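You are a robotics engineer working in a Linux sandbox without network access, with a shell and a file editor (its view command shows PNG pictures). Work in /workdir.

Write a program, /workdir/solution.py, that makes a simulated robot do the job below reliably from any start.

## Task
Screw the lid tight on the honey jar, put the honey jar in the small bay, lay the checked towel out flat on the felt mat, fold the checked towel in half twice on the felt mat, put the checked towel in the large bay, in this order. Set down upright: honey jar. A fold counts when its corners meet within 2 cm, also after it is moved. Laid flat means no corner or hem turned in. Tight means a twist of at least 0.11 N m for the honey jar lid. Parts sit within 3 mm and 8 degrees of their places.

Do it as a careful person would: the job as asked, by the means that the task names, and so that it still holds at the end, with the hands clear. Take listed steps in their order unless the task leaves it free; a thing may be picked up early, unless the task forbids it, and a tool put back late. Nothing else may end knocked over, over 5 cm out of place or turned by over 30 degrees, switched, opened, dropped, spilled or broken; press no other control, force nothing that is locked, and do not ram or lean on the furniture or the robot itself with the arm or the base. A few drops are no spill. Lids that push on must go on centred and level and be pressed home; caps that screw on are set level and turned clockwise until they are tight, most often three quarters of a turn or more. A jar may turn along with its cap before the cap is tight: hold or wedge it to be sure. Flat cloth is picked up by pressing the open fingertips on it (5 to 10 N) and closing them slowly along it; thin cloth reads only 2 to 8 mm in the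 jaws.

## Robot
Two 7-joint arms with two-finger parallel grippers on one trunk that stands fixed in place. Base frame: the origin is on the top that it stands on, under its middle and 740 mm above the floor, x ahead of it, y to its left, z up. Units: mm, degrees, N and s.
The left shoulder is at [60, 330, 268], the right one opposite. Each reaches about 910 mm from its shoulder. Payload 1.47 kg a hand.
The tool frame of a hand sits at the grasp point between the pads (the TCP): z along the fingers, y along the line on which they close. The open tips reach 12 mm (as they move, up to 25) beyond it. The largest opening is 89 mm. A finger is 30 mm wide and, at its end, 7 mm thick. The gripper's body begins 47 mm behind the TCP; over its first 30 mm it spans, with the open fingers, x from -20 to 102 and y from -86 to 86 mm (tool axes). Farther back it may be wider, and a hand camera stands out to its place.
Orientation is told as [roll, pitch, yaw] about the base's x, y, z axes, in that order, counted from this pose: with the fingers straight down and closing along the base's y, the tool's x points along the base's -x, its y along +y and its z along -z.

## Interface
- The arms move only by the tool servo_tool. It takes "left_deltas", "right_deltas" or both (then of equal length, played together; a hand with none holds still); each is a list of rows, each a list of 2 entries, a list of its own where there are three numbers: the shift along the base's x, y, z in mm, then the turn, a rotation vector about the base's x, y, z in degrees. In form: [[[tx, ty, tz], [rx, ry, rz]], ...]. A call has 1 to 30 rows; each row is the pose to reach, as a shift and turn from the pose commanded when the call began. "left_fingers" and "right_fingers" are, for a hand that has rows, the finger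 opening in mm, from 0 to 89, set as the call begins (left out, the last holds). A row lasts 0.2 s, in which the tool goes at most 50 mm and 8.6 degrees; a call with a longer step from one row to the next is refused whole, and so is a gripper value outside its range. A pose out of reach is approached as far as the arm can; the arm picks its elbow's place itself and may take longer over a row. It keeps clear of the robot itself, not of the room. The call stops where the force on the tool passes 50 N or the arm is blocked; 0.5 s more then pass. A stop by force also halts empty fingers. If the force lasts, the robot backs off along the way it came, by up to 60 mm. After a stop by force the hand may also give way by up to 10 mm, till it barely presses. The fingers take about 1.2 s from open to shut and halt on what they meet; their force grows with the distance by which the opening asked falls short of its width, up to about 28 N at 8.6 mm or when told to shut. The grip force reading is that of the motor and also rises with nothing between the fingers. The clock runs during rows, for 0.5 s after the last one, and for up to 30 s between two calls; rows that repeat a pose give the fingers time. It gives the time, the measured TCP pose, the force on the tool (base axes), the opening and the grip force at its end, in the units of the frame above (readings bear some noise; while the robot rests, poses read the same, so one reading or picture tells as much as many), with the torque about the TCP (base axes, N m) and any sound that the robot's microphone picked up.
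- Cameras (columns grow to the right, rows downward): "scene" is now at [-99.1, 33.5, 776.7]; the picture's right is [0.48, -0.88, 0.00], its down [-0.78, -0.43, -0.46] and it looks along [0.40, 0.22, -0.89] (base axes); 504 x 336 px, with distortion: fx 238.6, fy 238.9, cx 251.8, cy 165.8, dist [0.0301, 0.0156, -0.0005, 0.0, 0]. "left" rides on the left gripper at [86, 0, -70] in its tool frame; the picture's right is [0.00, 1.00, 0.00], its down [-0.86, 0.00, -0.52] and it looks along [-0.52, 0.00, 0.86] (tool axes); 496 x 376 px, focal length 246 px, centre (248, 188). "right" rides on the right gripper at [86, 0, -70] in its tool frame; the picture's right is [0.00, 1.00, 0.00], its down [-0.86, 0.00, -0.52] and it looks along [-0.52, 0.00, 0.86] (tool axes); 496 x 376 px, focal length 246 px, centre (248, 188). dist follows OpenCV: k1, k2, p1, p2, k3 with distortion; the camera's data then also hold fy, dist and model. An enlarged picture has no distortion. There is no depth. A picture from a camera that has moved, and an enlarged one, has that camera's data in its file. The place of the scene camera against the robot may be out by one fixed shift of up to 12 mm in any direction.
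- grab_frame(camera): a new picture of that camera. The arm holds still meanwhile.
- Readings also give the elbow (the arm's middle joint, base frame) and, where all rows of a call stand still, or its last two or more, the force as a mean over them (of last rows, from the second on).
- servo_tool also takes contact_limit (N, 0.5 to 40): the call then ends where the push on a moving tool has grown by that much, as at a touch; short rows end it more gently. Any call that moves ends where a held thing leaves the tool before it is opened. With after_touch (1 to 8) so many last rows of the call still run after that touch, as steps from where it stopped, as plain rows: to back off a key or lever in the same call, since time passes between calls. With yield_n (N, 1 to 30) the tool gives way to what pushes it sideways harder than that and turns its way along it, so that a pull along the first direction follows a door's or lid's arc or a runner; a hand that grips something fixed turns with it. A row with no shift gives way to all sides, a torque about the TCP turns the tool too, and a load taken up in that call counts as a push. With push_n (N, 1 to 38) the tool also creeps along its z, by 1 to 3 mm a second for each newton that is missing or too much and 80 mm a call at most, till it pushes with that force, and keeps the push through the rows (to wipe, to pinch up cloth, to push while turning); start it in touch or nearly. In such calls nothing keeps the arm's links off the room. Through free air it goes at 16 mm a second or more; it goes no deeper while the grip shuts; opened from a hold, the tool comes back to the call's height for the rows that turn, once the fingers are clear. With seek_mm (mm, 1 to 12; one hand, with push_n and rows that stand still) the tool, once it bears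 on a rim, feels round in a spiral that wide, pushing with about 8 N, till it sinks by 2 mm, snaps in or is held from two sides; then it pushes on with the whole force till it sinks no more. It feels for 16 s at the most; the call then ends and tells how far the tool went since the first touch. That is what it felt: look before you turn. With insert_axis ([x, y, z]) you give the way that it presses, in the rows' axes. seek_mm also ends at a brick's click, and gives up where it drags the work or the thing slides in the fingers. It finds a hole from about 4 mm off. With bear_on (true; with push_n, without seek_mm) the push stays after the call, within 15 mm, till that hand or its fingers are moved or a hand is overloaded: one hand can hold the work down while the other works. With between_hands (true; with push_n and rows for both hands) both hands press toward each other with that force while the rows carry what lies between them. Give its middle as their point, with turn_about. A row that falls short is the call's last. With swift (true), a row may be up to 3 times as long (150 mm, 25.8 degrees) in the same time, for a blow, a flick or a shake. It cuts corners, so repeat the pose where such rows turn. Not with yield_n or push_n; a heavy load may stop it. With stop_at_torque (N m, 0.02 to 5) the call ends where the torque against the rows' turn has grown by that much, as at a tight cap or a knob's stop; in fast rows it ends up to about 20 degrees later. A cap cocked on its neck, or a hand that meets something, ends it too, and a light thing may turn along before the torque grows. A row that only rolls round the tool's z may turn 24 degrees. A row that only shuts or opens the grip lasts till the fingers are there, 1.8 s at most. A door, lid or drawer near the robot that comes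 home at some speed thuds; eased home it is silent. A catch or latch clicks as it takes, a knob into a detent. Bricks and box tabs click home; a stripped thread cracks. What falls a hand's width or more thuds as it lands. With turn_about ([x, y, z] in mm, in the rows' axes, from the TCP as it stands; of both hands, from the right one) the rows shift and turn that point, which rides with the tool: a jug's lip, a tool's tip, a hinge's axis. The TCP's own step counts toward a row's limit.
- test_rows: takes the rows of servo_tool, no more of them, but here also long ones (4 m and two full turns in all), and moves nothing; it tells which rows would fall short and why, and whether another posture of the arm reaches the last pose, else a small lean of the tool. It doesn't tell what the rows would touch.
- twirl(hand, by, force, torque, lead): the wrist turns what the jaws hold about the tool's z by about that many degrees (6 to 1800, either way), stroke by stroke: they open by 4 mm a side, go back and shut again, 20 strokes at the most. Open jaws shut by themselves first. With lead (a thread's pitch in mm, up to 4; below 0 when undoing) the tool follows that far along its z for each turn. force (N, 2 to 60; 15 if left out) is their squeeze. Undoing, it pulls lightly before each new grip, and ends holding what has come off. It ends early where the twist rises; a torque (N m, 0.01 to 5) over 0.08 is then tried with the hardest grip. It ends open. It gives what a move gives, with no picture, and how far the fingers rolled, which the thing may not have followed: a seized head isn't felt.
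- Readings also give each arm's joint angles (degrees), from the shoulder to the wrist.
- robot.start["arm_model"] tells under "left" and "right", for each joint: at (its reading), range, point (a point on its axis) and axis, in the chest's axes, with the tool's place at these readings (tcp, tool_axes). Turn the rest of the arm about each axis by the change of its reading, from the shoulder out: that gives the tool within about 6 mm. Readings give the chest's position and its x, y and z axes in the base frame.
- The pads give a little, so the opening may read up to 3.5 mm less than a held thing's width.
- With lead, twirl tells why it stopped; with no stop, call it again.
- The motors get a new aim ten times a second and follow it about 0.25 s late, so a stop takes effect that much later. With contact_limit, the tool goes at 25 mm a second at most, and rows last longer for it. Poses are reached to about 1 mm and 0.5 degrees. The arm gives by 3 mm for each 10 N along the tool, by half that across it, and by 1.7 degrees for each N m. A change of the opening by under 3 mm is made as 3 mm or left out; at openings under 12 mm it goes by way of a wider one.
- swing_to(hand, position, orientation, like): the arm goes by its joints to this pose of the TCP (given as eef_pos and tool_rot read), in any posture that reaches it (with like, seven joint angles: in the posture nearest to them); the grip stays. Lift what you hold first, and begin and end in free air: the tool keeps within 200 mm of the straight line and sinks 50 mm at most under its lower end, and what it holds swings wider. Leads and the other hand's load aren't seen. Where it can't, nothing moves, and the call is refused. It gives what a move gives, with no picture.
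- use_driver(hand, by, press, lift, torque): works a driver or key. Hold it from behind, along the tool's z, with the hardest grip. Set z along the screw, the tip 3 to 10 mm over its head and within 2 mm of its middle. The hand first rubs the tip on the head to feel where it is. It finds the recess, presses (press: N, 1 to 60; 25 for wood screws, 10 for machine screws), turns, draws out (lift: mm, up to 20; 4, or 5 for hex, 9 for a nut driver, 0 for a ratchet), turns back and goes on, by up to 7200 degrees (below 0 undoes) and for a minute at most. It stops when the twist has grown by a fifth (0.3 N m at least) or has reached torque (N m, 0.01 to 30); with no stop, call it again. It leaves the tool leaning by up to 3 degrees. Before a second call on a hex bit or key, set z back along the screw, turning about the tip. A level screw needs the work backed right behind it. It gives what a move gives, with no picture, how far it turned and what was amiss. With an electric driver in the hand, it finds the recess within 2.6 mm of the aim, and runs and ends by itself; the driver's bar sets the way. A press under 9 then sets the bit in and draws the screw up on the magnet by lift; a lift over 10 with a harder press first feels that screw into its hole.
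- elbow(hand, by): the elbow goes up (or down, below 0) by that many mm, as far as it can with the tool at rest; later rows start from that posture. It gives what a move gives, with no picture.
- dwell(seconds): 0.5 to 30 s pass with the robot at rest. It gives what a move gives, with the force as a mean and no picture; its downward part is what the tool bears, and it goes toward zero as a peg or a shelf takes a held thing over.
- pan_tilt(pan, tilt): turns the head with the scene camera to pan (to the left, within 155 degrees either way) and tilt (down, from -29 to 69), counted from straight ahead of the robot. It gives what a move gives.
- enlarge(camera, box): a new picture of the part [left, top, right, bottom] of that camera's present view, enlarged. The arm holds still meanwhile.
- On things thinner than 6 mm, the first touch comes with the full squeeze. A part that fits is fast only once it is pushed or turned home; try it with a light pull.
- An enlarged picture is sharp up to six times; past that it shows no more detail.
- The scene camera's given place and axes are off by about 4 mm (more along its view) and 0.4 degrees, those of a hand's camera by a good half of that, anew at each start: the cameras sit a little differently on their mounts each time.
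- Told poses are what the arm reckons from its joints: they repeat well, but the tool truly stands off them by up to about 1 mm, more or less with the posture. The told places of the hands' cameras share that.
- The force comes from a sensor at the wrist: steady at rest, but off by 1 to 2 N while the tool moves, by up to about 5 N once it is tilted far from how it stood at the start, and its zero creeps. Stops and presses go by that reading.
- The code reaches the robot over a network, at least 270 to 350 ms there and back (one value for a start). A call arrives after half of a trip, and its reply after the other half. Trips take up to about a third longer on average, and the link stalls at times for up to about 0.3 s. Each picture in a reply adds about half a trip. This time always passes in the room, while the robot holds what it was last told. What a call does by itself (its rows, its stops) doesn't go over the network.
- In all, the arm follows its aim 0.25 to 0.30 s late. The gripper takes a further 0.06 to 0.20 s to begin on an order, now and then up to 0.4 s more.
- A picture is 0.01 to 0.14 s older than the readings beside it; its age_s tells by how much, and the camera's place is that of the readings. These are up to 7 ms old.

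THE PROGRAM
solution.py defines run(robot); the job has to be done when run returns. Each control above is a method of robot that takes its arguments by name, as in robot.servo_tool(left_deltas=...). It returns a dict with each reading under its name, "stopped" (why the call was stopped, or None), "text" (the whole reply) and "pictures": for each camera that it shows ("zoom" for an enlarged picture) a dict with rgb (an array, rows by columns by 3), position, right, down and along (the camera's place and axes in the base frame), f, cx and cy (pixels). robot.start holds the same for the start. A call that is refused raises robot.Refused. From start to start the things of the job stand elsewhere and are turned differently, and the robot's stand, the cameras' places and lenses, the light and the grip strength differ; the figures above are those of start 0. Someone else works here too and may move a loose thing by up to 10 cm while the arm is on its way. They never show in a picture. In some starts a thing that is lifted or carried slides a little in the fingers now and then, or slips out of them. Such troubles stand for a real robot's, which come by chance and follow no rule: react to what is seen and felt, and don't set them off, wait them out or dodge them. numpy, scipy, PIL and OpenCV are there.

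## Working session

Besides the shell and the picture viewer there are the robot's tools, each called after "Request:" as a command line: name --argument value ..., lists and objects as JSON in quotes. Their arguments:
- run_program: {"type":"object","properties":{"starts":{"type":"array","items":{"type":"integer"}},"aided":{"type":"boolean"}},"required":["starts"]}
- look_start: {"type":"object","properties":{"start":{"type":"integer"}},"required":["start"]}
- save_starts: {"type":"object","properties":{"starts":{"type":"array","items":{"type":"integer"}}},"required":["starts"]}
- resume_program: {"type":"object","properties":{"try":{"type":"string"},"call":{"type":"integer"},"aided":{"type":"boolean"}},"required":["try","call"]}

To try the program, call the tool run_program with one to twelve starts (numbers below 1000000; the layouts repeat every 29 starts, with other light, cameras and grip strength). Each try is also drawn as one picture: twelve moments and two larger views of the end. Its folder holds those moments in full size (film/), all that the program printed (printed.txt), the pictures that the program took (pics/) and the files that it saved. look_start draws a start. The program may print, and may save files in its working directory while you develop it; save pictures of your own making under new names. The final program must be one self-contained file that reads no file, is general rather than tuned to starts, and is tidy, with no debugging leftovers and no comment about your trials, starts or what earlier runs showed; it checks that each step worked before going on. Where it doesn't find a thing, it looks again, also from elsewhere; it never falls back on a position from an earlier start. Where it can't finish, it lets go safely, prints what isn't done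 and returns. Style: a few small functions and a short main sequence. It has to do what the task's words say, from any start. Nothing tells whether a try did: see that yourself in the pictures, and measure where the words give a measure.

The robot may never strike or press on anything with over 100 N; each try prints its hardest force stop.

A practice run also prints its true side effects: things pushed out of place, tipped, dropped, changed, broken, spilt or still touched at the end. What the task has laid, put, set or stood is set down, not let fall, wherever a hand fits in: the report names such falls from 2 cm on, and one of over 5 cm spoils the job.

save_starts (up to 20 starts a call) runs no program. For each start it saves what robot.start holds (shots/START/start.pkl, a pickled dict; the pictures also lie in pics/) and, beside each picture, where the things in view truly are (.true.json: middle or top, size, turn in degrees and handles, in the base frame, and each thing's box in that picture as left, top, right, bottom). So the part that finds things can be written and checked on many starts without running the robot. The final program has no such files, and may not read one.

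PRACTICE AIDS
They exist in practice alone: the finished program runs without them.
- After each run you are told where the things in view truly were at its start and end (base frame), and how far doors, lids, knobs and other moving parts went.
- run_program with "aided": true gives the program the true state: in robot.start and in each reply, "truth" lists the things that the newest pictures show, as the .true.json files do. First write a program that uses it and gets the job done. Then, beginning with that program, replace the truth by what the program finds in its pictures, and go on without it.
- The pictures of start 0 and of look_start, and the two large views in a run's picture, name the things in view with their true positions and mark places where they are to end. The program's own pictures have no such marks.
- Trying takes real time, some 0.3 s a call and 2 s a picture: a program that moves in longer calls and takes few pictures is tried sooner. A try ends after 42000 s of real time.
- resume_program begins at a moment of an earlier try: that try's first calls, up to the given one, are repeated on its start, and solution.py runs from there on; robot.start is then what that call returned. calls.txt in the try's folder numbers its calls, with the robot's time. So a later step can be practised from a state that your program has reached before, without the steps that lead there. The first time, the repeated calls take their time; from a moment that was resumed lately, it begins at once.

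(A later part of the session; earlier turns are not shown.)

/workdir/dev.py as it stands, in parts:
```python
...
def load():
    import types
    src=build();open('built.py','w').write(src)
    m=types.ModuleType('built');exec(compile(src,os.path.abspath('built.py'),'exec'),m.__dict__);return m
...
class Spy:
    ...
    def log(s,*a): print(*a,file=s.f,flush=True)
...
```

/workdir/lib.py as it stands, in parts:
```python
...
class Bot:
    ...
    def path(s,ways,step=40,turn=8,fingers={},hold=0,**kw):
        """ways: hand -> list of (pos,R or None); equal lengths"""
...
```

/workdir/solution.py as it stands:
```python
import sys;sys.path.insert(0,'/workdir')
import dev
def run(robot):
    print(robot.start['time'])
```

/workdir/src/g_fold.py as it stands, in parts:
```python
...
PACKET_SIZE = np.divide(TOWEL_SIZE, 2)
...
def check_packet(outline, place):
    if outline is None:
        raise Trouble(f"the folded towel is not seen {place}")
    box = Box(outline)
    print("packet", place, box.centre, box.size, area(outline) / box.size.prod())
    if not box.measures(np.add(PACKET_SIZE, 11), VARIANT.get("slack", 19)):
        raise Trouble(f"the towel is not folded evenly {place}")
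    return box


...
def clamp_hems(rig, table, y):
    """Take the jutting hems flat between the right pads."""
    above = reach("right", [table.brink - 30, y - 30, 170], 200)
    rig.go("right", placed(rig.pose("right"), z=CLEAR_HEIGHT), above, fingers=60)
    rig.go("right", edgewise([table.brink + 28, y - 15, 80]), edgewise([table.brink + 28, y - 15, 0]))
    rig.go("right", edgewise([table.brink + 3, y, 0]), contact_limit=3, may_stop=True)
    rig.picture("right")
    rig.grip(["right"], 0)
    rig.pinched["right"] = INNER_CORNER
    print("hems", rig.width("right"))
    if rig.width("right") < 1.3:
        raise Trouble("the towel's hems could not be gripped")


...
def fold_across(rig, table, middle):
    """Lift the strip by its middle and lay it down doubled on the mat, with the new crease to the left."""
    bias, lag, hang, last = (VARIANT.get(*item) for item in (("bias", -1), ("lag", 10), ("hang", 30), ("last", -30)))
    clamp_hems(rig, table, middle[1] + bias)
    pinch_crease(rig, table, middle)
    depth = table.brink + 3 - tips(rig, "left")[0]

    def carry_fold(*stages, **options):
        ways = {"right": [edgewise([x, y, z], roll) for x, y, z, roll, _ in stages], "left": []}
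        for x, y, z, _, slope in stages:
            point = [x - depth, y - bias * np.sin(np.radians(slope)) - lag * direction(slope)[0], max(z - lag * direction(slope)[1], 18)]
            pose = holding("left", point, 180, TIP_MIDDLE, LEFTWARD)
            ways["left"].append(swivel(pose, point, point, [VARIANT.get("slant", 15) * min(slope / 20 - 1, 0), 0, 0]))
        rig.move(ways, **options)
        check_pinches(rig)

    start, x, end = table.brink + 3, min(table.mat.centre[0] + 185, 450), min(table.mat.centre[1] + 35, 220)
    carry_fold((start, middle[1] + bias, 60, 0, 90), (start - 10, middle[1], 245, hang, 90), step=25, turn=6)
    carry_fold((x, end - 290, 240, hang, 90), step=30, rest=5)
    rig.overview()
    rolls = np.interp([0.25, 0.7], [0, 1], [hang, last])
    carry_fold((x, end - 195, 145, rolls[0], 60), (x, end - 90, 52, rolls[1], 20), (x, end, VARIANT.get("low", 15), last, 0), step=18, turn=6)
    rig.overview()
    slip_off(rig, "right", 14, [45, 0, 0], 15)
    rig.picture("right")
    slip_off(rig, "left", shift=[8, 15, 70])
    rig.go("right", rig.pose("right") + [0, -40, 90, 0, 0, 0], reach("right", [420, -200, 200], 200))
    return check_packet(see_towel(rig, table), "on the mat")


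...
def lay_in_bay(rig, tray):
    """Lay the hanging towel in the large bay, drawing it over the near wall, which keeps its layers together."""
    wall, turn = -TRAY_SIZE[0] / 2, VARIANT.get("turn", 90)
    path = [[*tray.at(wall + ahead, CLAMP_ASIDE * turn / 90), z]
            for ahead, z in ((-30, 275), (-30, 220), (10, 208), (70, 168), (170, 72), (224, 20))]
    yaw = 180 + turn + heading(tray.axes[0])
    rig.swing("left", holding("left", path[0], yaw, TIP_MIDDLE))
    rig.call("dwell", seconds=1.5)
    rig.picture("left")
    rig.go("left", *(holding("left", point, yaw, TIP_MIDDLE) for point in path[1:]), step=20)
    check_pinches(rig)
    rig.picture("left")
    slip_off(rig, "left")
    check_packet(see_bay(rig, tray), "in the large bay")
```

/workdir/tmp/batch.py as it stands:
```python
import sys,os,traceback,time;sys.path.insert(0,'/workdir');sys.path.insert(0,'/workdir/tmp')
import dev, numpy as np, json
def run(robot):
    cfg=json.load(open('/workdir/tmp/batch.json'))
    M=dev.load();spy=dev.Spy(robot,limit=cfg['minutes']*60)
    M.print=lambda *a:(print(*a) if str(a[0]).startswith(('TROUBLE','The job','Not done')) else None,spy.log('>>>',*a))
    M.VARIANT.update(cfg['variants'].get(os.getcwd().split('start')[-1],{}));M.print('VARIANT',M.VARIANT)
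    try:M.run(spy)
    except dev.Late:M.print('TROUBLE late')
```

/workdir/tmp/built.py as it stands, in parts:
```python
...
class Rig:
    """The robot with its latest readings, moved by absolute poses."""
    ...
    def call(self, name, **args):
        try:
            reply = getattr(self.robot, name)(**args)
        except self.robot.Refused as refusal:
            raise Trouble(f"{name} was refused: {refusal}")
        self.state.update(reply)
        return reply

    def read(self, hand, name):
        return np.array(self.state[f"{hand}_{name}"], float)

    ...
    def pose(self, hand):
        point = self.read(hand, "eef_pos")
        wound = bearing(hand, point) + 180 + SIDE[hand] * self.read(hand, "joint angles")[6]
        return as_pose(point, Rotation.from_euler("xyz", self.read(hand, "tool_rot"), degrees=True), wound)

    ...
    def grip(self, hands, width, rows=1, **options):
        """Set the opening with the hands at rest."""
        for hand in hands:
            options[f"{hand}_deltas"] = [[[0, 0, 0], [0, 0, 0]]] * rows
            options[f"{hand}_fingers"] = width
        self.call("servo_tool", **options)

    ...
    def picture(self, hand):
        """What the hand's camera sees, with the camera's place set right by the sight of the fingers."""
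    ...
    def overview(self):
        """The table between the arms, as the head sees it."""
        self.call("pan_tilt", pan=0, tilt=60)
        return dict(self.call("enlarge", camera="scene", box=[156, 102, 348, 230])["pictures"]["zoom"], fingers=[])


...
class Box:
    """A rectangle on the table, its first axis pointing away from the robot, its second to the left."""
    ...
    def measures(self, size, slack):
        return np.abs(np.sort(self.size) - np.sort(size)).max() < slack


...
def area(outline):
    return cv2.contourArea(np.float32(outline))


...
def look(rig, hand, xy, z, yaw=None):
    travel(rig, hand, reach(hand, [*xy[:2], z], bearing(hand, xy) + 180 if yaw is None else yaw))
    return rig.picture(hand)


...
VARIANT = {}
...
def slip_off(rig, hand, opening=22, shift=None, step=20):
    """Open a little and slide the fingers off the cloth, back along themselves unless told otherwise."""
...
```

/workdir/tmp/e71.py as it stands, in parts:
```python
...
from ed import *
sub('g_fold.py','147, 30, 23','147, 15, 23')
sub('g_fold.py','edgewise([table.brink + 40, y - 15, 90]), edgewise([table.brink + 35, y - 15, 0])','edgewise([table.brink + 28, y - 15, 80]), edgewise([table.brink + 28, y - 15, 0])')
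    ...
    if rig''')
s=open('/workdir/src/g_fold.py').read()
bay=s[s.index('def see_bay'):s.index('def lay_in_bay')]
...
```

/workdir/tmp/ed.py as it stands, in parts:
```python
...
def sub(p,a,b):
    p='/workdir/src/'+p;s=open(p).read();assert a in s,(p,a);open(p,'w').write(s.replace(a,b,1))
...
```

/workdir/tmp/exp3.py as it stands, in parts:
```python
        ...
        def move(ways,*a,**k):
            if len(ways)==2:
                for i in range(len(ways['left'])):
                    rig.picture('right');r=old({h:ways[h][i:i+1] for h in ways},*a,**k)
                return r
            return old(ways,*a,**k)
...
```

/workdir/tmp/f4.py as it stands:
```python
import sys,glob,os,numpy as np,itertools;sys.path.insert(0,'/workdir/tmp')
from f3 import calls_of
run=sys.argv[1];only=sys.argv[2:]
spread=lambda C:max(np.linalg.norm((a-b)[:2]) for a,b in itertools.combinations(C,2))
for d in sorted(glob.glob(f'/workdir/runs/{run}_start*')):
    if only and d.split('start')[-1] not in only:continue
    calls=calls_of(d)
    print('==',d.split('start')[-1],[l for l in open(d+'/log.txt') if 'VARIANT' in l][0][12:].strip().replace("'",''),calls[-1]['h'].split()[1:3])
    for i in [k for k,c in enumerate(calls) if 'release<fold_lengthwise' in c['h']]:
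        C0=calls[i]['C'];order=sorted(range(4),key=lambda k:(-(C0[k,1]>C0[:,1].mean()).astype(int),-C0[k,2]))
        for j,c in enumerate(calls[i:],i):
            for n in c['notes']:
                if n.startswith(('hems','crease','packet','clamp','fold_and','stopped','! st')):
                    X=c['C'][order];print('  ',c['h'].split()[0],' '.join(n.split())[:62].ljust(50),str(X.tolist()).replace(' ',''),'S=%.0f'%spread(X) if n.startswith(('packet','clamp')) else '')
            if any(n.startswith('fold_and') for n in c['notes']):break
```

```bash
cd /workdir && cat tmp/ed.py && python3 - <<'E'
import sys;sys.path.insert(0,'tmp')
from ed import *
f='src/g_fold.py' if 'src' not in open('tmp/ed.py').read() else 'g_fold.py'
sub(f,'''    carry_fold((x, end - 290, 240, hang, 90), step=30, rest=5)
    rig.overview()
''','''    hook = VARIANT.get("hook", 0)
    end -= hook
    carry_fold((x, end - 290, 240, hang, 90), step=30, rest=5)
''')
sub(f,'''    rig.overview()
    slip_off(rig, "right", 14, [45, 0, 0], 15)
''','''    rig.picture("right")
    if hook:
        rig.grip(["right"], 12, rows=3)
        rig.move({hand: [rig.pose(hand) + [0, hook, 0, 0, 0, 0]] for hand in HANDS}, step=10, may_stop=True)
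        rig.picture("right")
    slip_off(rig, "right", 14, [45, 0, 0], 15)
''')
sub(f,'(("bias", -1), ("lag", 10), ("hang", 30), ("last", -30))','(("bias", -7), ("lag", 10), ("hang", 25), ("last", -30))')
sub(f,'(170, 72), (224, 20))]','(170, 72), (215, VARIANT.get("drop", 34)))]')
sub(f,'''    slip_off(rig, "left")
    check_packet(see_bay''','''    slip_off(rig, "left", 24, [*(45 * tray.axes[0]), 30 - VARIANT.get("drop", 34)], 10)
    rig.picture("left")
    rig.go("left", rig.pose("left") + [*(8 * tray.axes[0]), 70, 0, 0, 0], step=20)
    check_packet(see_bay''')
sub(f,'''    if not box.measures(np.add(PACKET_SIZE, 11), VARIANT.get("slack", 19)):
''','''    if not box.measures(np.add(PACKET_SIZE, 11), VARIANT.get("slack", 45)) or ("bay" in place and (
            box.size.min() > 172 or box.size.max() > 240 or area(outline) < 0.9 * box.size.prod())):
''')
E
MAT=315,160 python3 tmp/fake.py 2>&1 | tail -4
cp tmp/batch.py solution.py
python3 - <<'E'
import json
v={}
for s,x in {58:{},59:dict(bias=-11),60:dict(hook=30),62:dict(bias=-11,hook=30),63:{},65:dict(bias=-11,drop=24),67:dict(hook=30),78:dict(bias=-11,hook=30),80:dict(drop=24),81:dict(bias=-11),82:dict(hook=30,last=-40),83:dict(bias=-3,hook=30,last=-40)}.items():v[str(s)]=x
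json.dump(dict(minutes=42,variants=v),open('/workdir/tmp/batch.json','w'))
E
cp -r src tmp/src_075
```

```text
import re
def sub(p,a,b):
    p='/workdir/src/'+p;s=open(p).read();assert a in s,(p,a);open(p,'w').write(s.replace(a,b,1))
def func(p,name,new):
    p='/workdir/src/'+p;s=open(p).read();m=re.search(r'def %s\(.*?(?=\n\n\n|\Z)'%name,s,flags=re.S);assert m,name
    open(p,'w').write(s[:m.start()]+new.strip('\n')+('\n' if m.end()==len(s) else '')+s[m.end():])
side [array([350., 215.]), array([520., 215.])]
clamp 4
packet in the large bay [435.  95.] [170. 240.] 1.0
393.4000000000005 201
```

```bash
cd /workdir && cat > tmp/batch.py <<'E'
import sys,os,traceback,time;sys.path.insert(0,'/workdir');sys.path.insert(0,'/workdir/tmp')
import dev, numpy as np, json
def run(robot):
    cfg=json.load(open('/workdir/tmp/batch.json'))
    M=dev.load();spy=dev.Spy(robot,limit=cfg['minutes']*60)
    M.print=lambda *a:(print(*a) if str(a[0]).startswith(('TROUBLE','The job','Not done')) else None,spy.log('>>>',*a))
    M.VARIANT.update(cfg['variants'].get(os.getcwd().split('start')[-1],{}));M.print('VARIANT',M.VARIANT)
    R=[];init=M.Rig.__init__
    def init2(s,r):init(s,r);R.append(s)
    M.Rig.__init__=init2
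    old=M.check_packet
    def closeup(outline,place):
        if outline is not None and cfg.get('closeup'):
            rig=R[0];b=M.Box(outline)
            c=b.centre+([55,-90] if 'mat' in place else [-70,50])
            p=M.look(rig,'left',c+[25,0],190,180)
            def px(q):
                r=np.array([*q,10])-p['position'];d=r@p['along'];return np.array([r@p['right']/d*p['f']+p['cx'],r@p['down']/d*p['f']+p['cy']])
            u=px(b.centre+([80,-110] if 'mat' in place else [-110,75]));u=np.clip(u,[62,47],[434,329])
            rig.call('enlarge',camera='left',box=[int(v) for v in(*(u-[62,47]),*(u+[62,47]))])
        return old(outline,place)
    M.check_packet=closeup
    try:M.run(spy)
    except dev.Late:M.print('TROUBLE late')
E
python3 - <<'E'
import json
c=json.load(open('/workdir/tmp/batch.json'));c['closeup']=1;json.dump(c,open('/workdir/tmp/batch.json','w'))
E
cp tmp/batch.py solution.py; python3 -c "import ast;ast.parse(open('/workdir/solution.py').read())"
```

```text
(no output)
```

Request:
run_program --starts '[58,59,60,62,63,65,67,78,80,81,82,83]' --aided true

```text
start 58: the program ran to its end; ended at 531 s after 263 calls; force stops 0; side effects: gift towel is still touched; picture: runs/075_start58/film.png
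truly, at the start (base frame, mm): honey jar middle [308.0, -256.0, 31.0], turned 144.0 degrees; honey jar lid middle [220.0, -149.0, 6.0], turned -164.0 degrees; small bay top [427.0, 635.0, 6.0], turned 90.0 degrees; checked towel middle [311.0, 246.0, 26.0], its own corners [[180.0, 213.0, 10.0], [265.0, 282.0, 4.0], [422.0, 248.0, 7.0], [371.0, 202.0, 22.0]], 28% lying open; felt mat top [265.0, 210.0, 3.0], turned 90.0 degrees; large bay top [230.0, 635.0, 6.0], turned 90.0 degrees; gift tray middle [275.0, 635.0, 20.0], turned -90.0 degrees
truly, at the end (base frame, mm): honey jar middle [429.0, 636.0, 37.0], turned 170.0 degrees; honey jar lid middle [429.0, 636.0, 64.0], turned -28.0 degrees; small bay top [427.0, 635.0, 6.0], turned 90.0 degrees; checked towel middle [395.0, 127.0, 9.0], its own corners [[477.0, 35.0, 4.0], [495.0, 35.0, 8.0], [488.0, 23.0, 6.0], [454.0, 10.0, 6.0]], 27% lying open; felt mat top [265.0, 210.0, 3.0], turned 90.0 degrees
TROUBLE late

start 59: the program ran to its end; ended at 514 s after 242 calls; force stops 0; side effects: gift towel is still touched; picture: runs/075_start59/film.png
truly, at the start (base frame, mm): honey jar middle [455.0, -221.0, 31.0], turned 24.0 degrees; honey jar lid middle [311.0, -265.0, 6.0], turned -162.0 degrees; small bay top [427.0, 535.0, 6.0], turned 90.0 degrees; checked towel middle [233.0, 183.0, 25.0], its own corners [[122.0, 91.0, 6.0], [175.0, 202.0, 4.0], [320.0, 235.0, 4.0], [378.0, 124.0, 4.0]], 28% lying open; felt mat top [265.0, 110.0, 3.0], turned 90.0 degrees; gift tray middle [275.0, 535.0, 20.0], turned -90.0 degrees
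truly, at the end (base frame, mm): honey jar middle [428.0, 533.0, 37.0], turned 53.0 degrees; honey jar lid middle [428.0, 533.0, 64.0], turned -32.0 degrees; small bay top [427.0, 535.0, 6.0], turned 90.0 degrees; checked towel middle [350.0, -154.0, 507.0], its own corners [[374.0, -93.0, 418.0], [309.0, -139.0, 368.0], [368.0, -120.0, 424.0], [361.0, -126.0, 414.0]], 11% lying open; felt mat top [265.0, 110.0, 3.0], turned 90.0 degrees
TROUBLE late

start 60: the program ran to its end; ended at 513 s after 252 calls; force stops 0; side effects: gift towel is still touched; picture: runs/075_start60/film.png
truly, at the start (base frame, mm): honey jar middle [203.0, -225.0, 31.0], turned -80.0 degrees; honey jar lid middle [373.0, -234.0, 6.0], turned 128.0 degrees; small bay top [427.0, 535.0, 6.0], turned 90.0 degrees; checked towel middle [244.0, 157.0, 24.0], its own corners [[109.0, 134.0, 12.0], [196.0, 207.0, 4.0], [356.0, 174.0, 4.0], [263.0, 82.0, 14.0]], 27% lying open; felt mat top [265.0, 110.0, 3.0], turned 90.0 degrees; large bay top [230.0, 535.0, 6.0], turned 90.0 degrees; gift tray middle [275.0, 535.0, 20.0], turned -90.0 degrees
truly, at the end (base frame, mm): honey jar middle [429.0, 533.0, 37.0], turned -55.0 degrees; small bay top [427.0, 535.0, 6.0], turned 90.0 degrees; checked towel middle [402.0, 12.0, 10.0], its own corners [[492.0, -86.0, 1.0], [481.0, -82.0, 3.0], [477.0, -94.0, 5.0], [477.0, -81.0, 7.0]], 25% lying open; felt mat top [265.0, 110.0, 3.0], turned 90.0 degrees; large bay top [230.0, 535.0, 6.0], turned 90.0 degrees; gift tray middle [275.0, 535.0, 20.0], turned -90.0 degrees
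TROUBLE late

start 62: the program ran to its end; ended at 543 s after 268 calls; force stops 0; side effects: gift towel is still touched; picture: runs/075_start62/film.png
truly, at the start (base frame, mm): honey jar middle [177.0, -198.0, 31.0], turned 28.0 degrees; honey jar lid middle [354.0, -243.0, 6.0], turned 29.0 degrees; small bay top [477.0, 585.0, 6.0], turned 90.0 degrees; checked towel middle [368.0, 128.0, 25.0], its own corners [[231.0, 103.0, 11.0], [325.0, 172.0, 4.0], [457.0, 140.0, 4.0], [394.0, 41.0, 4.0]], 25% lying open; felt mat top [315.0, 160.0, 3.0], turned 90.0 degrees; large bay top [280.0, 585.0, 6.0], turned 90.0 degrees
truly, at the end (base frame, mm): honey jar middle [481.0, 584.0, 37.0], turned 48.0 degrees; small bay top [477.0, 585.0, 6.0], turned 90.0 degrees; checked towel middle [525.0, 16.0, 2.0], its own corners [[598.0, -207.0, -13.0], [597.0, 240.0, -12.0], [596.0, 241.0, -15.0], [597.0, -205.0, -14.0]], 49% lying open; felt mat top [315.0, 160.0, 3.0], turned 90.0 degrees
TROUBLE late

start 63: the program ran to its end; ended at 491 s after 240 calls; force stops 0; side effects: gift towel is still touched; picture: runs/075_start63/film.png
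truly, at the start (base frame, mm): honey jar middle [412.0, -234.0, 31.0], turned -64.0 degrees; honey jar lid middle [390.0, -146.0, 6.0], turned -106.0 degrees; small bay top [477.0, 585.0, 6.0], turned 90.0 degrees; checked towel middle [347.0, 233.0, 24.0], its own corners [[257.0, 125.0, 4.0], [292.0, 246.0, 4.0], [417.0, 311.0, 22.0], [489.0, 189.0, 4.0]], 27% lying open; felt mat top [315.0, 160.0, 3.0], turned 90.0 degrees; large bay top [280.0, 585.0, 6.0], turned 90.0 degrees
truly, at the end (base frame, mm): honey jar middle [476.0, 585.0, 37.0], turned -34.0 degrees; honey jar lid middle [476.0, 585.0, 64.0], turned 23.0 degrees; small bay top [477.0, 585.0, 6.0], turned 90.0 degrees; checked towel middle [277.0, 584.0, 21.0], its own corners [[184.0, 665.0, 10.0], [191.0, 638.0, 7.0], [177.0, 674.0, 7.0], [188.0, 668.0, 9.0]], 20% lying open; felt mat top [315.0, 160.0, 3.0], turned 90.0 degrees; large bay top [280.0, 585.0, 6.0], turned 90.0 degrees; gift tray middle [325.0, 585.0, 20.0], turned -90.0 degrees
TROUBLE late

start 65: the program ran to its end; ended at 512 s after 253 calls; force stops 0; side effects: gift towel is still touched; picture: runs/075_start65/film.png
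truly, at the start (base frame, mm): honey jar middle [369.0, -211.0, 31.0], turned -61.0 degrees; honey jar lid middle [178.0, -250.0, 6.0], turned 34.0 degrees; small bay top [427.0, 535.0, 6.0], turned 90.0 degrees; checked towel middle [274.0, 190.0, 26.0], its own corners [[141.0, 126.0, 8.0], [233.0, 227.0, 4.0], [380.0, 228.0, 4.0], [352.0, 51.0, 4.0]], 26% lying open; felt mat top [265.0, 110.0, 3.0], turned 90.0 degrees; gift tray middle [275.0, 535.0, 20.0], turned -90.0 degrees
truly, at the end (base frame, mm): honey jar middle [428.0, 531.0, 37.0], turned -29.0 degrees; honey jar lid middle [428.0, 531.0, 64.0], turned 166.0 degrees; small bay top [427.0, 535.0, 6.0], turned 90.0 degrees; checked towel middle [240.0, 529.0, 15.0], its own corners [[142.0, 631.0, 7.0], [189.0, 588.0, 7.0], [159.0, 600.0, 7.0], [117.0, 617.0, 7.0]], 27% lying open; felt mat top [265.0, 110.0, 3.0], turned 90.0 degrees; large bay top [230.0, 535.0, 6.0], turned 90.0 degrees; gift tray middle [275.0, 535.0, 20.0], turned -90.0 degrees
TROUBLE late

start 67: the program ran to its end; ended at 510 s after 240 calls; force stops 0; side effects: gift towel is still touched; picture: runs/075_start67/film.png
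truly, at the start (base frame, mm): honey jar middle [185.0, -224.0, 31.0], turned 149.0 degrees; honey jar lid middle [430.0, -226.0, 6.0], turned -54.0 degrees; small bay top [477.0, 585.0, 6.0], turned 90.0 degrees; checked towel middle [293.0, 192.0, 25.0], its own corners [[167.0, 142.0, 12.0], [238.0, 237.0, 4.0], [385.0, 206.0, 4.0], [381.0, 105.0, 4.0]], 25% lying open; felt mat top [315.0, 160.0, 3.0], turned 90.0 degrees; large bay top [280.0, 585.0, 6.0], turned 90.0 degrees; gift tray middle [325.0, 585.0, 20.0], turned -90.0 degrees
truly, at the end (base frame, mm): honey jar middle [477.0, 586.0, 37.0], turned 176.0 degrees; honey jar lid middle [477.0, 586.0, 64.0], turned 74.0 degrees; small bay top [477.0, 585.0, 6.0], turned 90.0 degrees; checked towel middle [382.0, 104.0, 11.0], its own corners [[453.0, -13.0, 4.0], [438.0, -14.0, 5.0], [439.0, -13.0, 4.0], [453.0, -4.0, 7.0]], 24% lying open; felt mat top [315.0, 160.0, 3.0], turned 90.0 degrees; large bay top [280.0, 585.0, 6.0], turned 90.0 degrees; gift tray middle [325.0, 585.0, 20.0], turned -90.0 degrees
TROUBLE late

start 78: the program ran to its end; ended at 509 s after 259 calls; force stops 0; side effects: gift towel is still touched; picture: runs/075_start78/film.png
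truly, at the start (base frame, mm): honey jar middle [362.0, -256.0, 31.0], turned -84.0 degrees; honey jar lid middle [268.0, -283.0, 6.0], turned -29.0 degrees; small bay top [477.0, 535.0, 6.0], turned 90.0 degrees; checked towel middle [276.0, 119.0, 26.0], its own corners [[146.0, 82.0, 4.0], [232.0, 179.0, 4.0], [394.0, 146.0, 4.0], [351.0, 1.0, 4.0]], 27% lying open; felt mat top [315.0, 110.0, 3.0], turned 90.0 degrees; large bay top [280.0, 535.0, 6.0], turned 90.0 degrees; gift tray middle [325.0, 535.0, 20.0], turned -90.0 degrees
truly, at the end (base frame, mm): honey jar middle [476.0, 535.0, 37.0], turned -68.0 degrees; honey jar lid middle [476.0, 535.0, 64.0], turned 89.0 degrees; small bay top [477.0, 535.0, 6.0], turned 90.0 degrees; checked towel middle [96.0, 536.0, 214.0], its own corners [[87.0, 591.0, 94.0], [102.0, 621.0, 124.0], [100.0, 622.0, 121.0], [86.0, 598.0, 103.0]], 6% lying open; felt mat top [315.0, 110.0, 3.0], turned 90.0 degrees; large bay top [280.0, 535.0, 6.0], turned 90.0 degrees; gift tray middle [325.0, 535.0, 20.0], turned -90.0 degrees
TROUBLE late

start 80: the program ran to its end; ended at 516 s after 262 calls; force stops 0; side effects: gift towel is still touched; picture: runs/075_start80/film.png
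truly, at the start (base frame, mm): honey jar middle [299.0, -147.0, 31.0], turned -149.0 degrees; honey jar lid middle [187.0, -107.0, 6.0], turned 35.0 degrees; small bay top [477.0, 685.0, 6.0], turned 90.0 degrees; checked towel middle [308.0, 206.0, 26.0], its own corners [[177.0, 171.0, 6.0], [269.0, 247.0, 4.0], [426.0, 249.0, 6.0], [408.0, 105.0, 4.0]], 25% lying open; felt mat top [315.0, 260.0, 3.0], turned 90.0 degrees; large bay top [280.0, 685.0, 6.0], turned 90.0 degrees; gift tray middle [325.0, 685.0, 20.0], turned -90.0 degrees
truly, at the end (base frame, mm): honey jar middle [476.0, 683.0, 37.0], turned -119.0 degrees; honey jar lid middle [476.0, 683.0, 64.0], turned 166.0 degrees; small bay top [477.0, 685.0, 6.0], turned 90.0 degrees; checked towel middle [290.0, 677.0, 12.0], its own corners [[189.0, 771.0, 9.0], [182.0, 702.0, 7.0], [206.0, 776.0, 7.0], [187.0, 767.0, 7.0]], 25% lying open; felt mat top [315.0, 260.0, 3.0], turned 90.0 degrees; large bay top [280.0, 685.0, 6.0], turned 90.0 degrees; gift tray middle [325.0, 685.0, 20.0], turned -90.0 degrees
TROUBLE late

start 81: the program ran to its end; ended at 477 s after 225 calls; force stops 0; side effects: gift towel is still touched; picture: runs/075_start81/film.png
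truly, at the start (base frame, mm): honey jar middle [218.0, -140.0, 31.0], turned 33.0 degrees; honey jar lid middle [417.0, -165.0, 6.0], turned -105.0 degrees; small bay top [427.0, 635.0, 6.0], turned 90.0 degrees; checked towel middle [284.0, 294.0, 25.0], its own corners [[174.0, 213.0, 8.0], [255.0, 304.0, 4.0], [386.0, 359.0, 4.0], [337.0, 293.0, 28.0]], 23% lying open; felt mat top [265.0, 210.0, 3.0], turned 90.0 degrees; gift tray middle [275.0, 635.0, 20.0], turned -90.0 degrees
truly, at the end (base frame, mm): honey jar middle [427.0, 635.0, 37.0], turned 51.0 degrees; checked towel middle [393.0, 125.0, 8.0], its own corners [[483.0, 26.0, 5.0], [449.0, 4.0, 4.0], [476.0, 30.0, 4.0], [484.0, 27.0, 12.0]], 27% lying open; felt mat top [265.0, 210.0, 3.0], turned 90.0 degrees; gift tray middle [275.0, 635.0, 20.0], turned -90.0 degrees
TROUBLE late

start 82: the program ran to its end; ended at 507 s after 249 calls; force stops 0; side effects: gift towel is still touched; picture: runs/075_start82/film.png
truly, at the start (base frame, mm): honey jar middle [316.0, -204.0, 31.0], turned -8.0 degrees; honey jar lid middle [239.0, -219.0, 6.0], turned 156.0 degrees; small bay top [427.0, 585.0, 6.0], turned 90.0 degrees; checked towel middle [306.0, 238.0, 27.0], its own corners [[186.0, 171.0, 8.0], [239.0, 290.0, 4.0], [403.0, 272.0, 4.0], [338.0, 232.0, 56.0]], 22% lying open; felt mat top [265.0, 160.0, 3.0], turned 90.0 degrees; large bay top [230.0, 585.0, 6.0], turned 90.0 degrees; gift tray middle [275.0, 585.0, 20.0], turned -90.0 degrees
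truly, at the end (base frame, mm): honey jar middle [425.0, 585.0, 37.0], turned 9.0 degrees; honey jar lid middle [425.0, 585.0, 64.0], turned -84.0 degrees; small bay top [427.0, 585.0, 6.0], turned 90.0 degrees; checked towel middle [390.0, 98.0, 10.0], its own corners [[483.0, 0.0, 2.0], [447.0, -18.0, 13.0], [469.0, -6.0, 4.0], [489.0, 12.0, 4.0]], 27% lying open; felt mat top [265.0, 160.0, 3.0], turned 90.0 degrees; gift tray middle [275.0, 585.0, 20.0], turned -90.0 degrees
TROUBLE late

start 83: the program ran to its end; ended at 539 s after 261 calls; force stops 0; side effects: gift towel is still touched; picture: runs/075_start83/film.png
truly, at the start (base frame, mm): honey jar middle [333.0, -352.0, 31.0], turned -42.0 degrees; honey jar lid middle [227.0, -238.0, 6.0], turned 91.0 degrees; small bay top [427.0, 535.0, 6.0], turned 90.0 degrees; checked towel middle [286.0, 170.0, 24.0], its own corners [[180.0, 77.0, 9.0], [230.0, 193.0, 4.0], [362.0, 233.0, 4.0], [427.0, 144.0, 4.0]], 25% lying open; felt mat top [265.0, 110.0, 3.0], turned 90.0 degrees; gift tray middle [275.0, 535.0, 20.0], turned -90.0 degrees
truly, at the end (base frame, mm): honey jar middle [428.0, 535.0, 37.0], turned -14.0 degrees; honey jar lid middle [428.0, 535.0, 64.0], turned -142.0 degrees; small bay top [427.0, 535.0, 6.0], turned 90.0 degrees; checked towel middle [385.0, 51.0, 23.0], its own corners [[454.0, -58.0, 4.0], [473.0, -44.0, 4.0], [467.0, -53.0, 4.0], [440.0, -60.0, 6.0]], 23% lying open; felt mat top [265.0, 110.0, 3.0], turned 90.0 degrees; gift tray middle [275.0, 535.0, 20.0], turned -90.0 degrees
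TROUBLE late
```

```bash
cd /workdir && python3 tmp/f4.py 075 | cut -c1-170
```

```text
== 58 {} ['t=531.2', 'r=2521']
   #213 hems 2.7                                           [[545,241,-10],[539,240,-17],[551,-206,-3],[547,-209,-11]] 
   #217 crease [401. 14.9] 391.9995709911843               [[545,241,-10],[539,240,-17],[551,-206,-4],[547,-209,-11]] 
   #242 packet on the mat [392.6 116.5] [193.9 247.3] 0.87771316435537 [[479,29,4],[457,4,6],[502,27,6],[492,15,4]] S=51
== 59 {bias: -11} ['t=514.3', 'r=2540']
   #170 hems 2.9                                           [[544,241,-7],[534,243,-15],[545,-208,-12],[544,-207,-13]] 
   #174 crease [400.7 14.9] 388.71501411267275             [[544,241,-7],[534,243,-15],[545,-208,-12],[544,-207,-13]] 
   #199 packet on the mat [391.6 43.9] [186.5 245.4] 0.868467031867112 [[475,-50,12],[451,-67,16],[488,-52,2],[486,-51,1]] S=40
   #223 clamp 3.8                                          [[471,-43,17],[448,-60,12],[485,-43,8],[483,-44,7]] S=41
   #224 fold_and_stow: swing_to was refused: it found no way there; no [[451,49,112],[434,21,100],[417,-9,92],[453,48,118]] 
== 60 {hook: 30} ['t=512.1', 'r=2521']
   #238 hems 2.9                                           [[547,235,8],[547,242,-4],[549,-208,-9],[547,-207,-10]] 
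   #242 crease [400.9 15.2] 389.9201666099157              [[547,235,8],[548,242,-4],[549,-208,-9],[547,-207,-10]] 
== 62 {bias: -11, hook: 30} ['t=543.0', 'r=2529']
   #263 hems 2.8                                           [[597,240,-11],[596,241,-14],[598,-207,-13],[597,-205,-14]] 
   #267 crease [452.1 14.9] 441.12160254341416             [[597,240,-12],[596,241,-15],[598,-207,-13],[597,-205,-14]] 
== 63 {} ['t=491.0', 'r=2527']
   #182 hems 2.8                                           [[593,238,-12],[592,239,-14],[597,-209,0],[598,-212,-3]] 
   #186 crease [451.5 15.3] 438.5150362542013              [[593,238,-12],[592,239,-14],[597,-209,0],[598,-212,-3]] 
   #211 packet on the mat [394.1 90.5] [179.5 241.7] 0.933364508355573 [[482,-3,4],[481,-6,5],[487,-9,10],[487,-18,7]] S=16
   #235 clamp 8.8                                          [[481,4,4],[479,2,5],[478,6,11],[479,-7,8]] S=13
== 65 {bias: -11, drop: 24} ['t=511.7', 'r=2521']
   #170 hems 3.0                                           [[543,241,-12],[541,240,-15],[550,-203,-1],[546,-208,-13]] 
   #174 crease [400.9 15.7] 388.85640551820927             [[543,241,-12],[541,240,-15],[550,-203,-1],[546,-208,-13]] 
   #199 packet on the mat [394.9 39.1] [186.2 239.5] 0.902813946436959 [[474,-63,4],[472,-66,5],[493,-50,10],[486,-64,2]] S=26
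   #223 clamp 4.4                                          [[468,-52,4],[465,-55,6],[457,-38,15],[455,-51,8]] S=19
   #240 packet in the large bay [222.3 528.4] [248.3 176.4] 0.87001046 [[143,630,7],[117,617,7],[192,590,7],[159,600,7]] S=80
   #240 fold_and_stow: the towel is not folded evenly in the large bay [[143,630,7],[117,617,7],[192,590,7],[159,600,7]] 
== 67 {hook: 30} ['t=509.8', 'r=2530']
   #196 hems 2.9                                           [[598,244,0],[597,240,-3],[597,-203,-6],[593,-210,-10]] 
   #200 crease [450.2 15.2] 438.1713933263636              [[598,244,0],[597,240,-3],[598,-203,-6],[593,-210,-10]] 
   #228 packet on the mat [376.7 96. ] [182.4 236.7] 0.915320831349238 [[443,-15,4],[443,-17,6],[460,-16,7],[460,-21,4]] S=18
== 78 {bias: -11, hook: 30} ['t=508.0', 'r=2523']
   #199 hems 2.9                                           [[592,237,-8],[594,243,-8],[593,-210,-6],[596,-208,-7]] 
   #203 crease [449.8 15.3] 435.8357687211363              [[592,237,-8],[594,243,-8],[593,-210,-6],[596,-208,-7]] 
   #231 packet on the mat [387.7 35.6] [205.5 238.5] 0.865583252995455 [[449,-78,7],[455,-79,6],[486,-61,4],[492,-51,4]] S=51
   #255 clamp 3.6                                          [[442,-62,7],[447,-68,6],[472,-44,4],[478,-36,4]] S=45
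== 80 {drop: 24} ['t=515.5', 'r=2525']
   #178 hems 2.7                                           [[597,245,-7],[595,241,-8],[598,-207,-1],[595,-211,-8]] 
   #182 crease [450.2 15.6] 438.1508180518062              [[597,245,-7],[595,241,-8],[598,-207,-1],[595,-211,-8]] 
   #207 packet on the mat [394. 118.8] [186.2 238.2] 0.903984588472956 [[481,43,4],[476,24,4],[499,26,7],[501,26,4]] S=26
   #231 clamp 8.4                                          [[480,46,4],[474,37,4],[486,49,10],[490,44,7]] S=17
   #248 packet in the large bay [281.7 675.1] [233.7 175.6] 0.87926536 [[190,771,9],[188,766,7],[182,702,7],[207,776,7]] S=78
   #248 fold_and_stow: the towel is not folded evenly in the large bay [[190,771,9],[188,766,7],[182,702,7],[207,776,7]] 
== 81 {bias: -11} ['t=476.3', 'r=2530']
   #207 hems 2.8                                           [[544,239,-8],[546,244,-9],[552,-202,-2],[544,-204,-13]] 
   #211 crease [400.5 15.5] 388.52762071747225             [[544,239,-8],[546,244,-9],[552,-202,-3],[544,-204,-13]] 
== 82 {hook: 30, last: -40} ['t=507.2', 'r=2526']
   #196 hems 2.3                                           [[547,242,-4],[537,236,-15],[548,-206,-10],[541,-210,-13]] 
   #200 crease [399.6 15.2] 391.64576372052784             [[547,241,-5],[537,236,-16],[548,-206,-10],[541,-210,-13]] 
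   #228 packet on the mat [396.6 87.1] [196.7 245.4] 0.884738489725771 [[472,-18,4],[450,-29,13],[497,0,1],[490,-13,1]] S=55
== 83 {bias: -3, hook: 30, last: -40} ['t=539.1', 'r=2533']
   #215 hems 2.9                                           [[546,242,-3],[540,243,-13],[548,-210,-2],[544,-210,-9]] 
   #219 crease [400.1 15.3] 389.06407801271246             [[546,242,-3],[540,243,-13],[548,-210,-2],[544,-210,-9]] 
   #247 packet on the mat [385.3 40.5] [192.4 238.7] 0.891005333448788 [[459,-65,4],[445,-68,6],[486,-60,3],[479,-69,3]] S=42
```

```bash
cd /workdir && N=36 python3 tmp/f3.py 075 | grep -E "^==|carry_fol|fold_acro|slip_off" | cut -c1-170
```

```text
== 58 {}
#224 carry_fol [[547,18,41],[526,7,20],[564,-33,60],[551,5,53]] 252 {l:(2.3,[385,22,260]),r:(2.3,[542,0,244])}
#225 carry_fol [[485,-56,38],[461,-68,16],[499,-122,58],[492,-85,49]] 249 {l:(2.3,[317,-63,255]),r:(2.3,[475,-86,241])}
#226 carry_fol [[478,29,4],[456,3,6],[502,25,6],[492,14,3]] 46 {l:(2.3,[317,215,42]),r:(2.3,[475,212,30])}
#228 slip_off< [[479,29,4],[457,4,6],[502,27,6],[492,16,4]] 41 {r:(13.7,[474,213,32])}
#229 slip_off< [[479,29,4],[457,4,6],[502,27,6],[492,15,4]] 33 {r:(13.3,[521,211,29])}
== 59 {'bias': -11}
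#181 carry_fol [[541,24,43],[526,6,20],[549,-11,59],[556,-2,60]] 253 {l:(1.9,[383,26,259]),r:(2.9,[543,-1,244])}
#182 carry_fol [[477,-133,39],[460,-144,16],[485,-160,58],[494,-153,59]] 249 {l:(1.9,[315,-136,255]),r:(2.9,[474,-162,240])}
#183 carry_fol [[475,-49,12],[452,-67,17],[487,-51,2],[486,-50,1]] 42 {l:(1.9,[314,139,42]),r:(2.6,[474,135,28])}
#185 slip_off< [[475,-49,12],[451,-67,17],[487,-51,2],[485,-51,1]] 38 {r:(13.4,[475,134,28])}
#186 slip_off< [[475,-49,12],[451,-67,17],[487,-52,2],[485,-51,1]] 32 {r:(13.4,[519,134,28])}
#188 slip_off< [[475,-50,12],[451,-67,16],[488,-52,2],[486,-51,1]] 33 {l:(22.1,[314,139,42])}
== 60 {'hook': 30}
#249 carry_fol [[548,53,46],[540,31,25],[573,-37,63],[570,-33,62]] 251 {l:(4.0,[384,21,259]),r:(2.5,[543,0,244])}
#250 carry_fol [[480,-132,43],[474,-162,21],[508,-219,59],[505,-216,59]] 247 {l:(4.0,[316,-171,254]),r:(2.5,[474,-194,240])}
#251 carry_fol [[481,-82,3],[477,-94,5],[492,-86,1],[477,-81,7]] 46 {l:(4.0,[315,108,42]),r:(2.5,[474,103,28])}
#252 fold_acro [[481,-82,3],[477,-94,5],[492,-86,1],[477,-81,7]] 46 {} TROUBLE late
== 62 {'bias': -11, 'hook': 30}
== 63 {}
#193 carry_fol [[597,29,43],[599,27,36],[606,-20,60],[601,-16,47]] 251 {l:(2.4,[435,22,259]),r:(2.4,[593,0,244])}
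#194 carry_fol [[482,-73,39],[480,-85,32],[492,-135,56],[484,-130,43]] 246 {l:(2.4,[317,-90,256]),r:(2.4,[475,-113,240])}
#195 carry_fol [[482,-3,4],[481,-6,5],[487,-9,11],[487,-18,7]] 47 {l:(2.4,[317,190,41]),r:(2.4,[475,184,29])}
#197 slip_off< [[482,-3,4],[481,-6,5],[487,-8,11],[487,-17,7]] 40 {r:(13.6,[475,184,29])}
#200 slip_off< [[482,-3,4],[482,-6,5],[487,-9,10],[487,-18,7]] 33 {l:(22.4,[317,189,41])}
#201 slip_off< [[482,-3,4],[481,-6,5],[487,-9,10],[487,-18,7]] 33 {l:(22.4,[325,205,111])}
== 65 {'bias': -11, 'drop': 24}
#181 carry_fol [[553,28,33],[553,25,30],[567,-20,64],[561,-7,49]] 249 {l:(2.2,[382,27,258]),r:(3.0,[543,0,244])}
#182 carry_fol [[483,-137,30],[484,-141,28],[500,-181,60],[495,-168,45]] 246 {l:(2.2,[315,-135,254]),r:(3.0,[474,-161,240])}
#183 carry_fol [[474,-63,4],[472,-66,5],[493,-50,10],[487,-63,3]] 42 {l:(2.2,[315,140,42]),r:(3.0,[475,135,28])}
#184 fold_acro [[474,-63,4],[472,-66,5],[493,-50,10],[486,-63,3]] 42 {}
#185 slip_off< [[474,-63,4],[472,-66,5],[493,-50,10],[486,-64,2]] 38 {r:(13.7,[475,135,28])}
== 67 {'hook': 30}
#207 carry_fol [[587,54,41],[591,35,37],[604,-35,69],[610,-30,59]] 252 {l:(2.9,[435,22,259]),r:(2.9,[592,-1,244])}
#208 carry_fol [[472,-85,37],[475,-101,34],[496,-164,67],[499,-158,56]] 248 {l:(2.9,[318,-117,255]),r:(2.9,[474,-139,240])}
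#209 carry_fol [[465,-31,4],[465,-33,6],[483,-30,6],[483,-35,4]] 49 {l:(2.9,[318,161,42]),r:(2.3,[474,157,29])}
#211 fold_acro [[465,-31,4],[465,-32,6],[482,-30,7],[483,-35,4]] 43 {r:(12.5,[476,156,29])}
#212 fold_acro [[443,-15,4],[443,-16,6],[460,-16,7],[460,-21,4]] 33 {l:(2.9,[318,192,41]),r:(12.8,[476,185,29])}
#217 slip_off< [[443,-15,4],[443,-17,6],[460,-16,7],[460,-21,4]] 34 {l:(21.5,[318,192,41])}
== 78 {'bias': -11, 'hook': 30}
#210 carry_fol [[574,50,31],[579,51,30],[609,-27,61],[606,-27,71]] 251 {l:(2.9,[432,26,260]),r:(2.3,[592,0,244])}
#211 carry_fol [[458,-150,26],[462,-150,25],[496,-208,57],[493,-212,67]] 246 {l:(2.9,[315,-166,254]),r:(2.3,[475,-192,239])}
#212 carry_fol [[461,-97,7],[466,-97,6],[498,-80,4],[505,-69,4]] 55 {l:(2.9,[315,111,42]),r:(2.3,[475,105,29])}
#214 fold_acro [[461,-97,7],[466,-97,6],[498,-79,4],[505,-68,4]] 43 {r:(12.5,[475,105,30])}
#215 fold_acro [[449,-78,7],[455,-79,6],[486,-61,4],[492,-51,4]] 38 {l:(2.9,[315,140,42]),r:(12.7,[476,134,30])}
== 80 {'drop': 24}
#189 carry_fol [[598,47,40],[597,35,38],[605,-33,60],[611,-31,58]] 251 {l:(2.7,[436,22,260]),r:(2.3,[591,0,243])}
#190 carry_fol [[486,-47,38],[483,-54,36],[491,-118,58],[498,-114,56]] 248 {l:(2.7,[320,-62,255]),r:(2.3,[475,-86,241])}
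#191 carry_fol [[481,42,4],[476,23,4],[499,24,7],[502,24,4]] 47 {l:(2.7,[318,214,42]),r:(2.3,[474,211,29])}
#192 fold_acro [[481,43,4],[476,24,4],[499,25,7],[502,24,4]] 48 {}
#193 slip_off< [[481,43,4],[476,24,4],[498,26,7],[501,26,4]] 40 {r:(13.7,[476,212,30])}
#196 slip_off< [[481,43,4],[476,24,4],[499,26,7],[501,26,4]] 30 {l:(21.7,[317,215,41])}
== 81 {'bias': -11}
#218 carry_fol [[523,11,23],[549,31,43],[555,-35,67],[558,-19,61]] 253 {l:(2.8,[385,26,260]),r:(2.5,[541,0,244])}
#219 carry_fol [[459,-52,18],[483,-48,38],[493,-116,64],[494,-92,58]] 249 {l:(2.8,[316,-60,254]),r:(2.5,[473,-85,240])}
#220 carry_fol [[449,4,4],[476,30,4],[483,27,12],[483,26,5]] 44 {l:(3.1,[316,217,42]),r:(2.5,[472,211,28])}
#225 slip_off< [[449,4,4],[476,30,4],[484,27,12],[483,26,5]] 32 {l:(22.1,[316,216,42])} TROUBLE late
== 82 {'hook': 30, 'last': -40}
#207 carry_fol [[556,20,45],[529,4,24],[564,-20,63],[560,-21,51]] 254 {l:(4.7,[382,22,260]),r:(2.3,[542,0,245])}
#208 carry_fol [[489,-121,38],[462,-125,16],[496,-149,57],[495,-149,45]] 248 {l:(4.7,[315,-117,254]),r:(2.3,[475,-140,239])}
#209 carry_fol [[484,-37,4],[462,-50,13],[508,-18,1],[501,-32,1]] 50 {l:(4.7,[315,162,42]),r:(2.3,[476,159,33])}
#211 fold_acro [[484,-37,4],[463,-50,13],[508,-18,1],[501,-32,1]] 43 {r:(12.5,[476,160,34])}
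#212 fold_acro [[472,-17,4],[450,-29,13],[497,1,1],[490,-13,1]] 40 {l:(4.7,[315,192,42]),r:(12.5,[477,187,33])}
#214 slip_off< [[472,-17,4],[450,-29,13],[497,0,1],[490,-13,1]] 40 {r:(12.5,[477,187,33])}
#215 slip_off< [[472,-18,4],[450,-29,13],[497,0,1],[490,-13,1]] 31 {r:(12.5,[519,190,31])}
== 83 {'bias': -3, 'hook': 30, 'last': -40}
#226 carry_fol [[540,34,53],[534,20,38],[565,-49,60],[562,-21,51]] 254 {l:(2.9,[385,18,260]),r:(2.4,[541,0,245])}
#227 carry_fol [[483,-136,48],[476,-158,33],[502,-227,54],[499,-200,46]] 249 {l:(2.9,[318,-171,254]),r:(2.4,[475,-190,240])}
#228 carry_fol [[473,-80,4],[459,-85,6],[503,-76,1],[496,-86,1]] 54 {l:(2.9,[318,112,43]),r:(2.4,[475,110,31])}
#231 fold_acro [[459,-65,4],[445,-68,6],[486,-60,3],[479,-69,3]] 40 {l:(2.9,[316,141,42]),r:(12.4,[476,139,31])}
```

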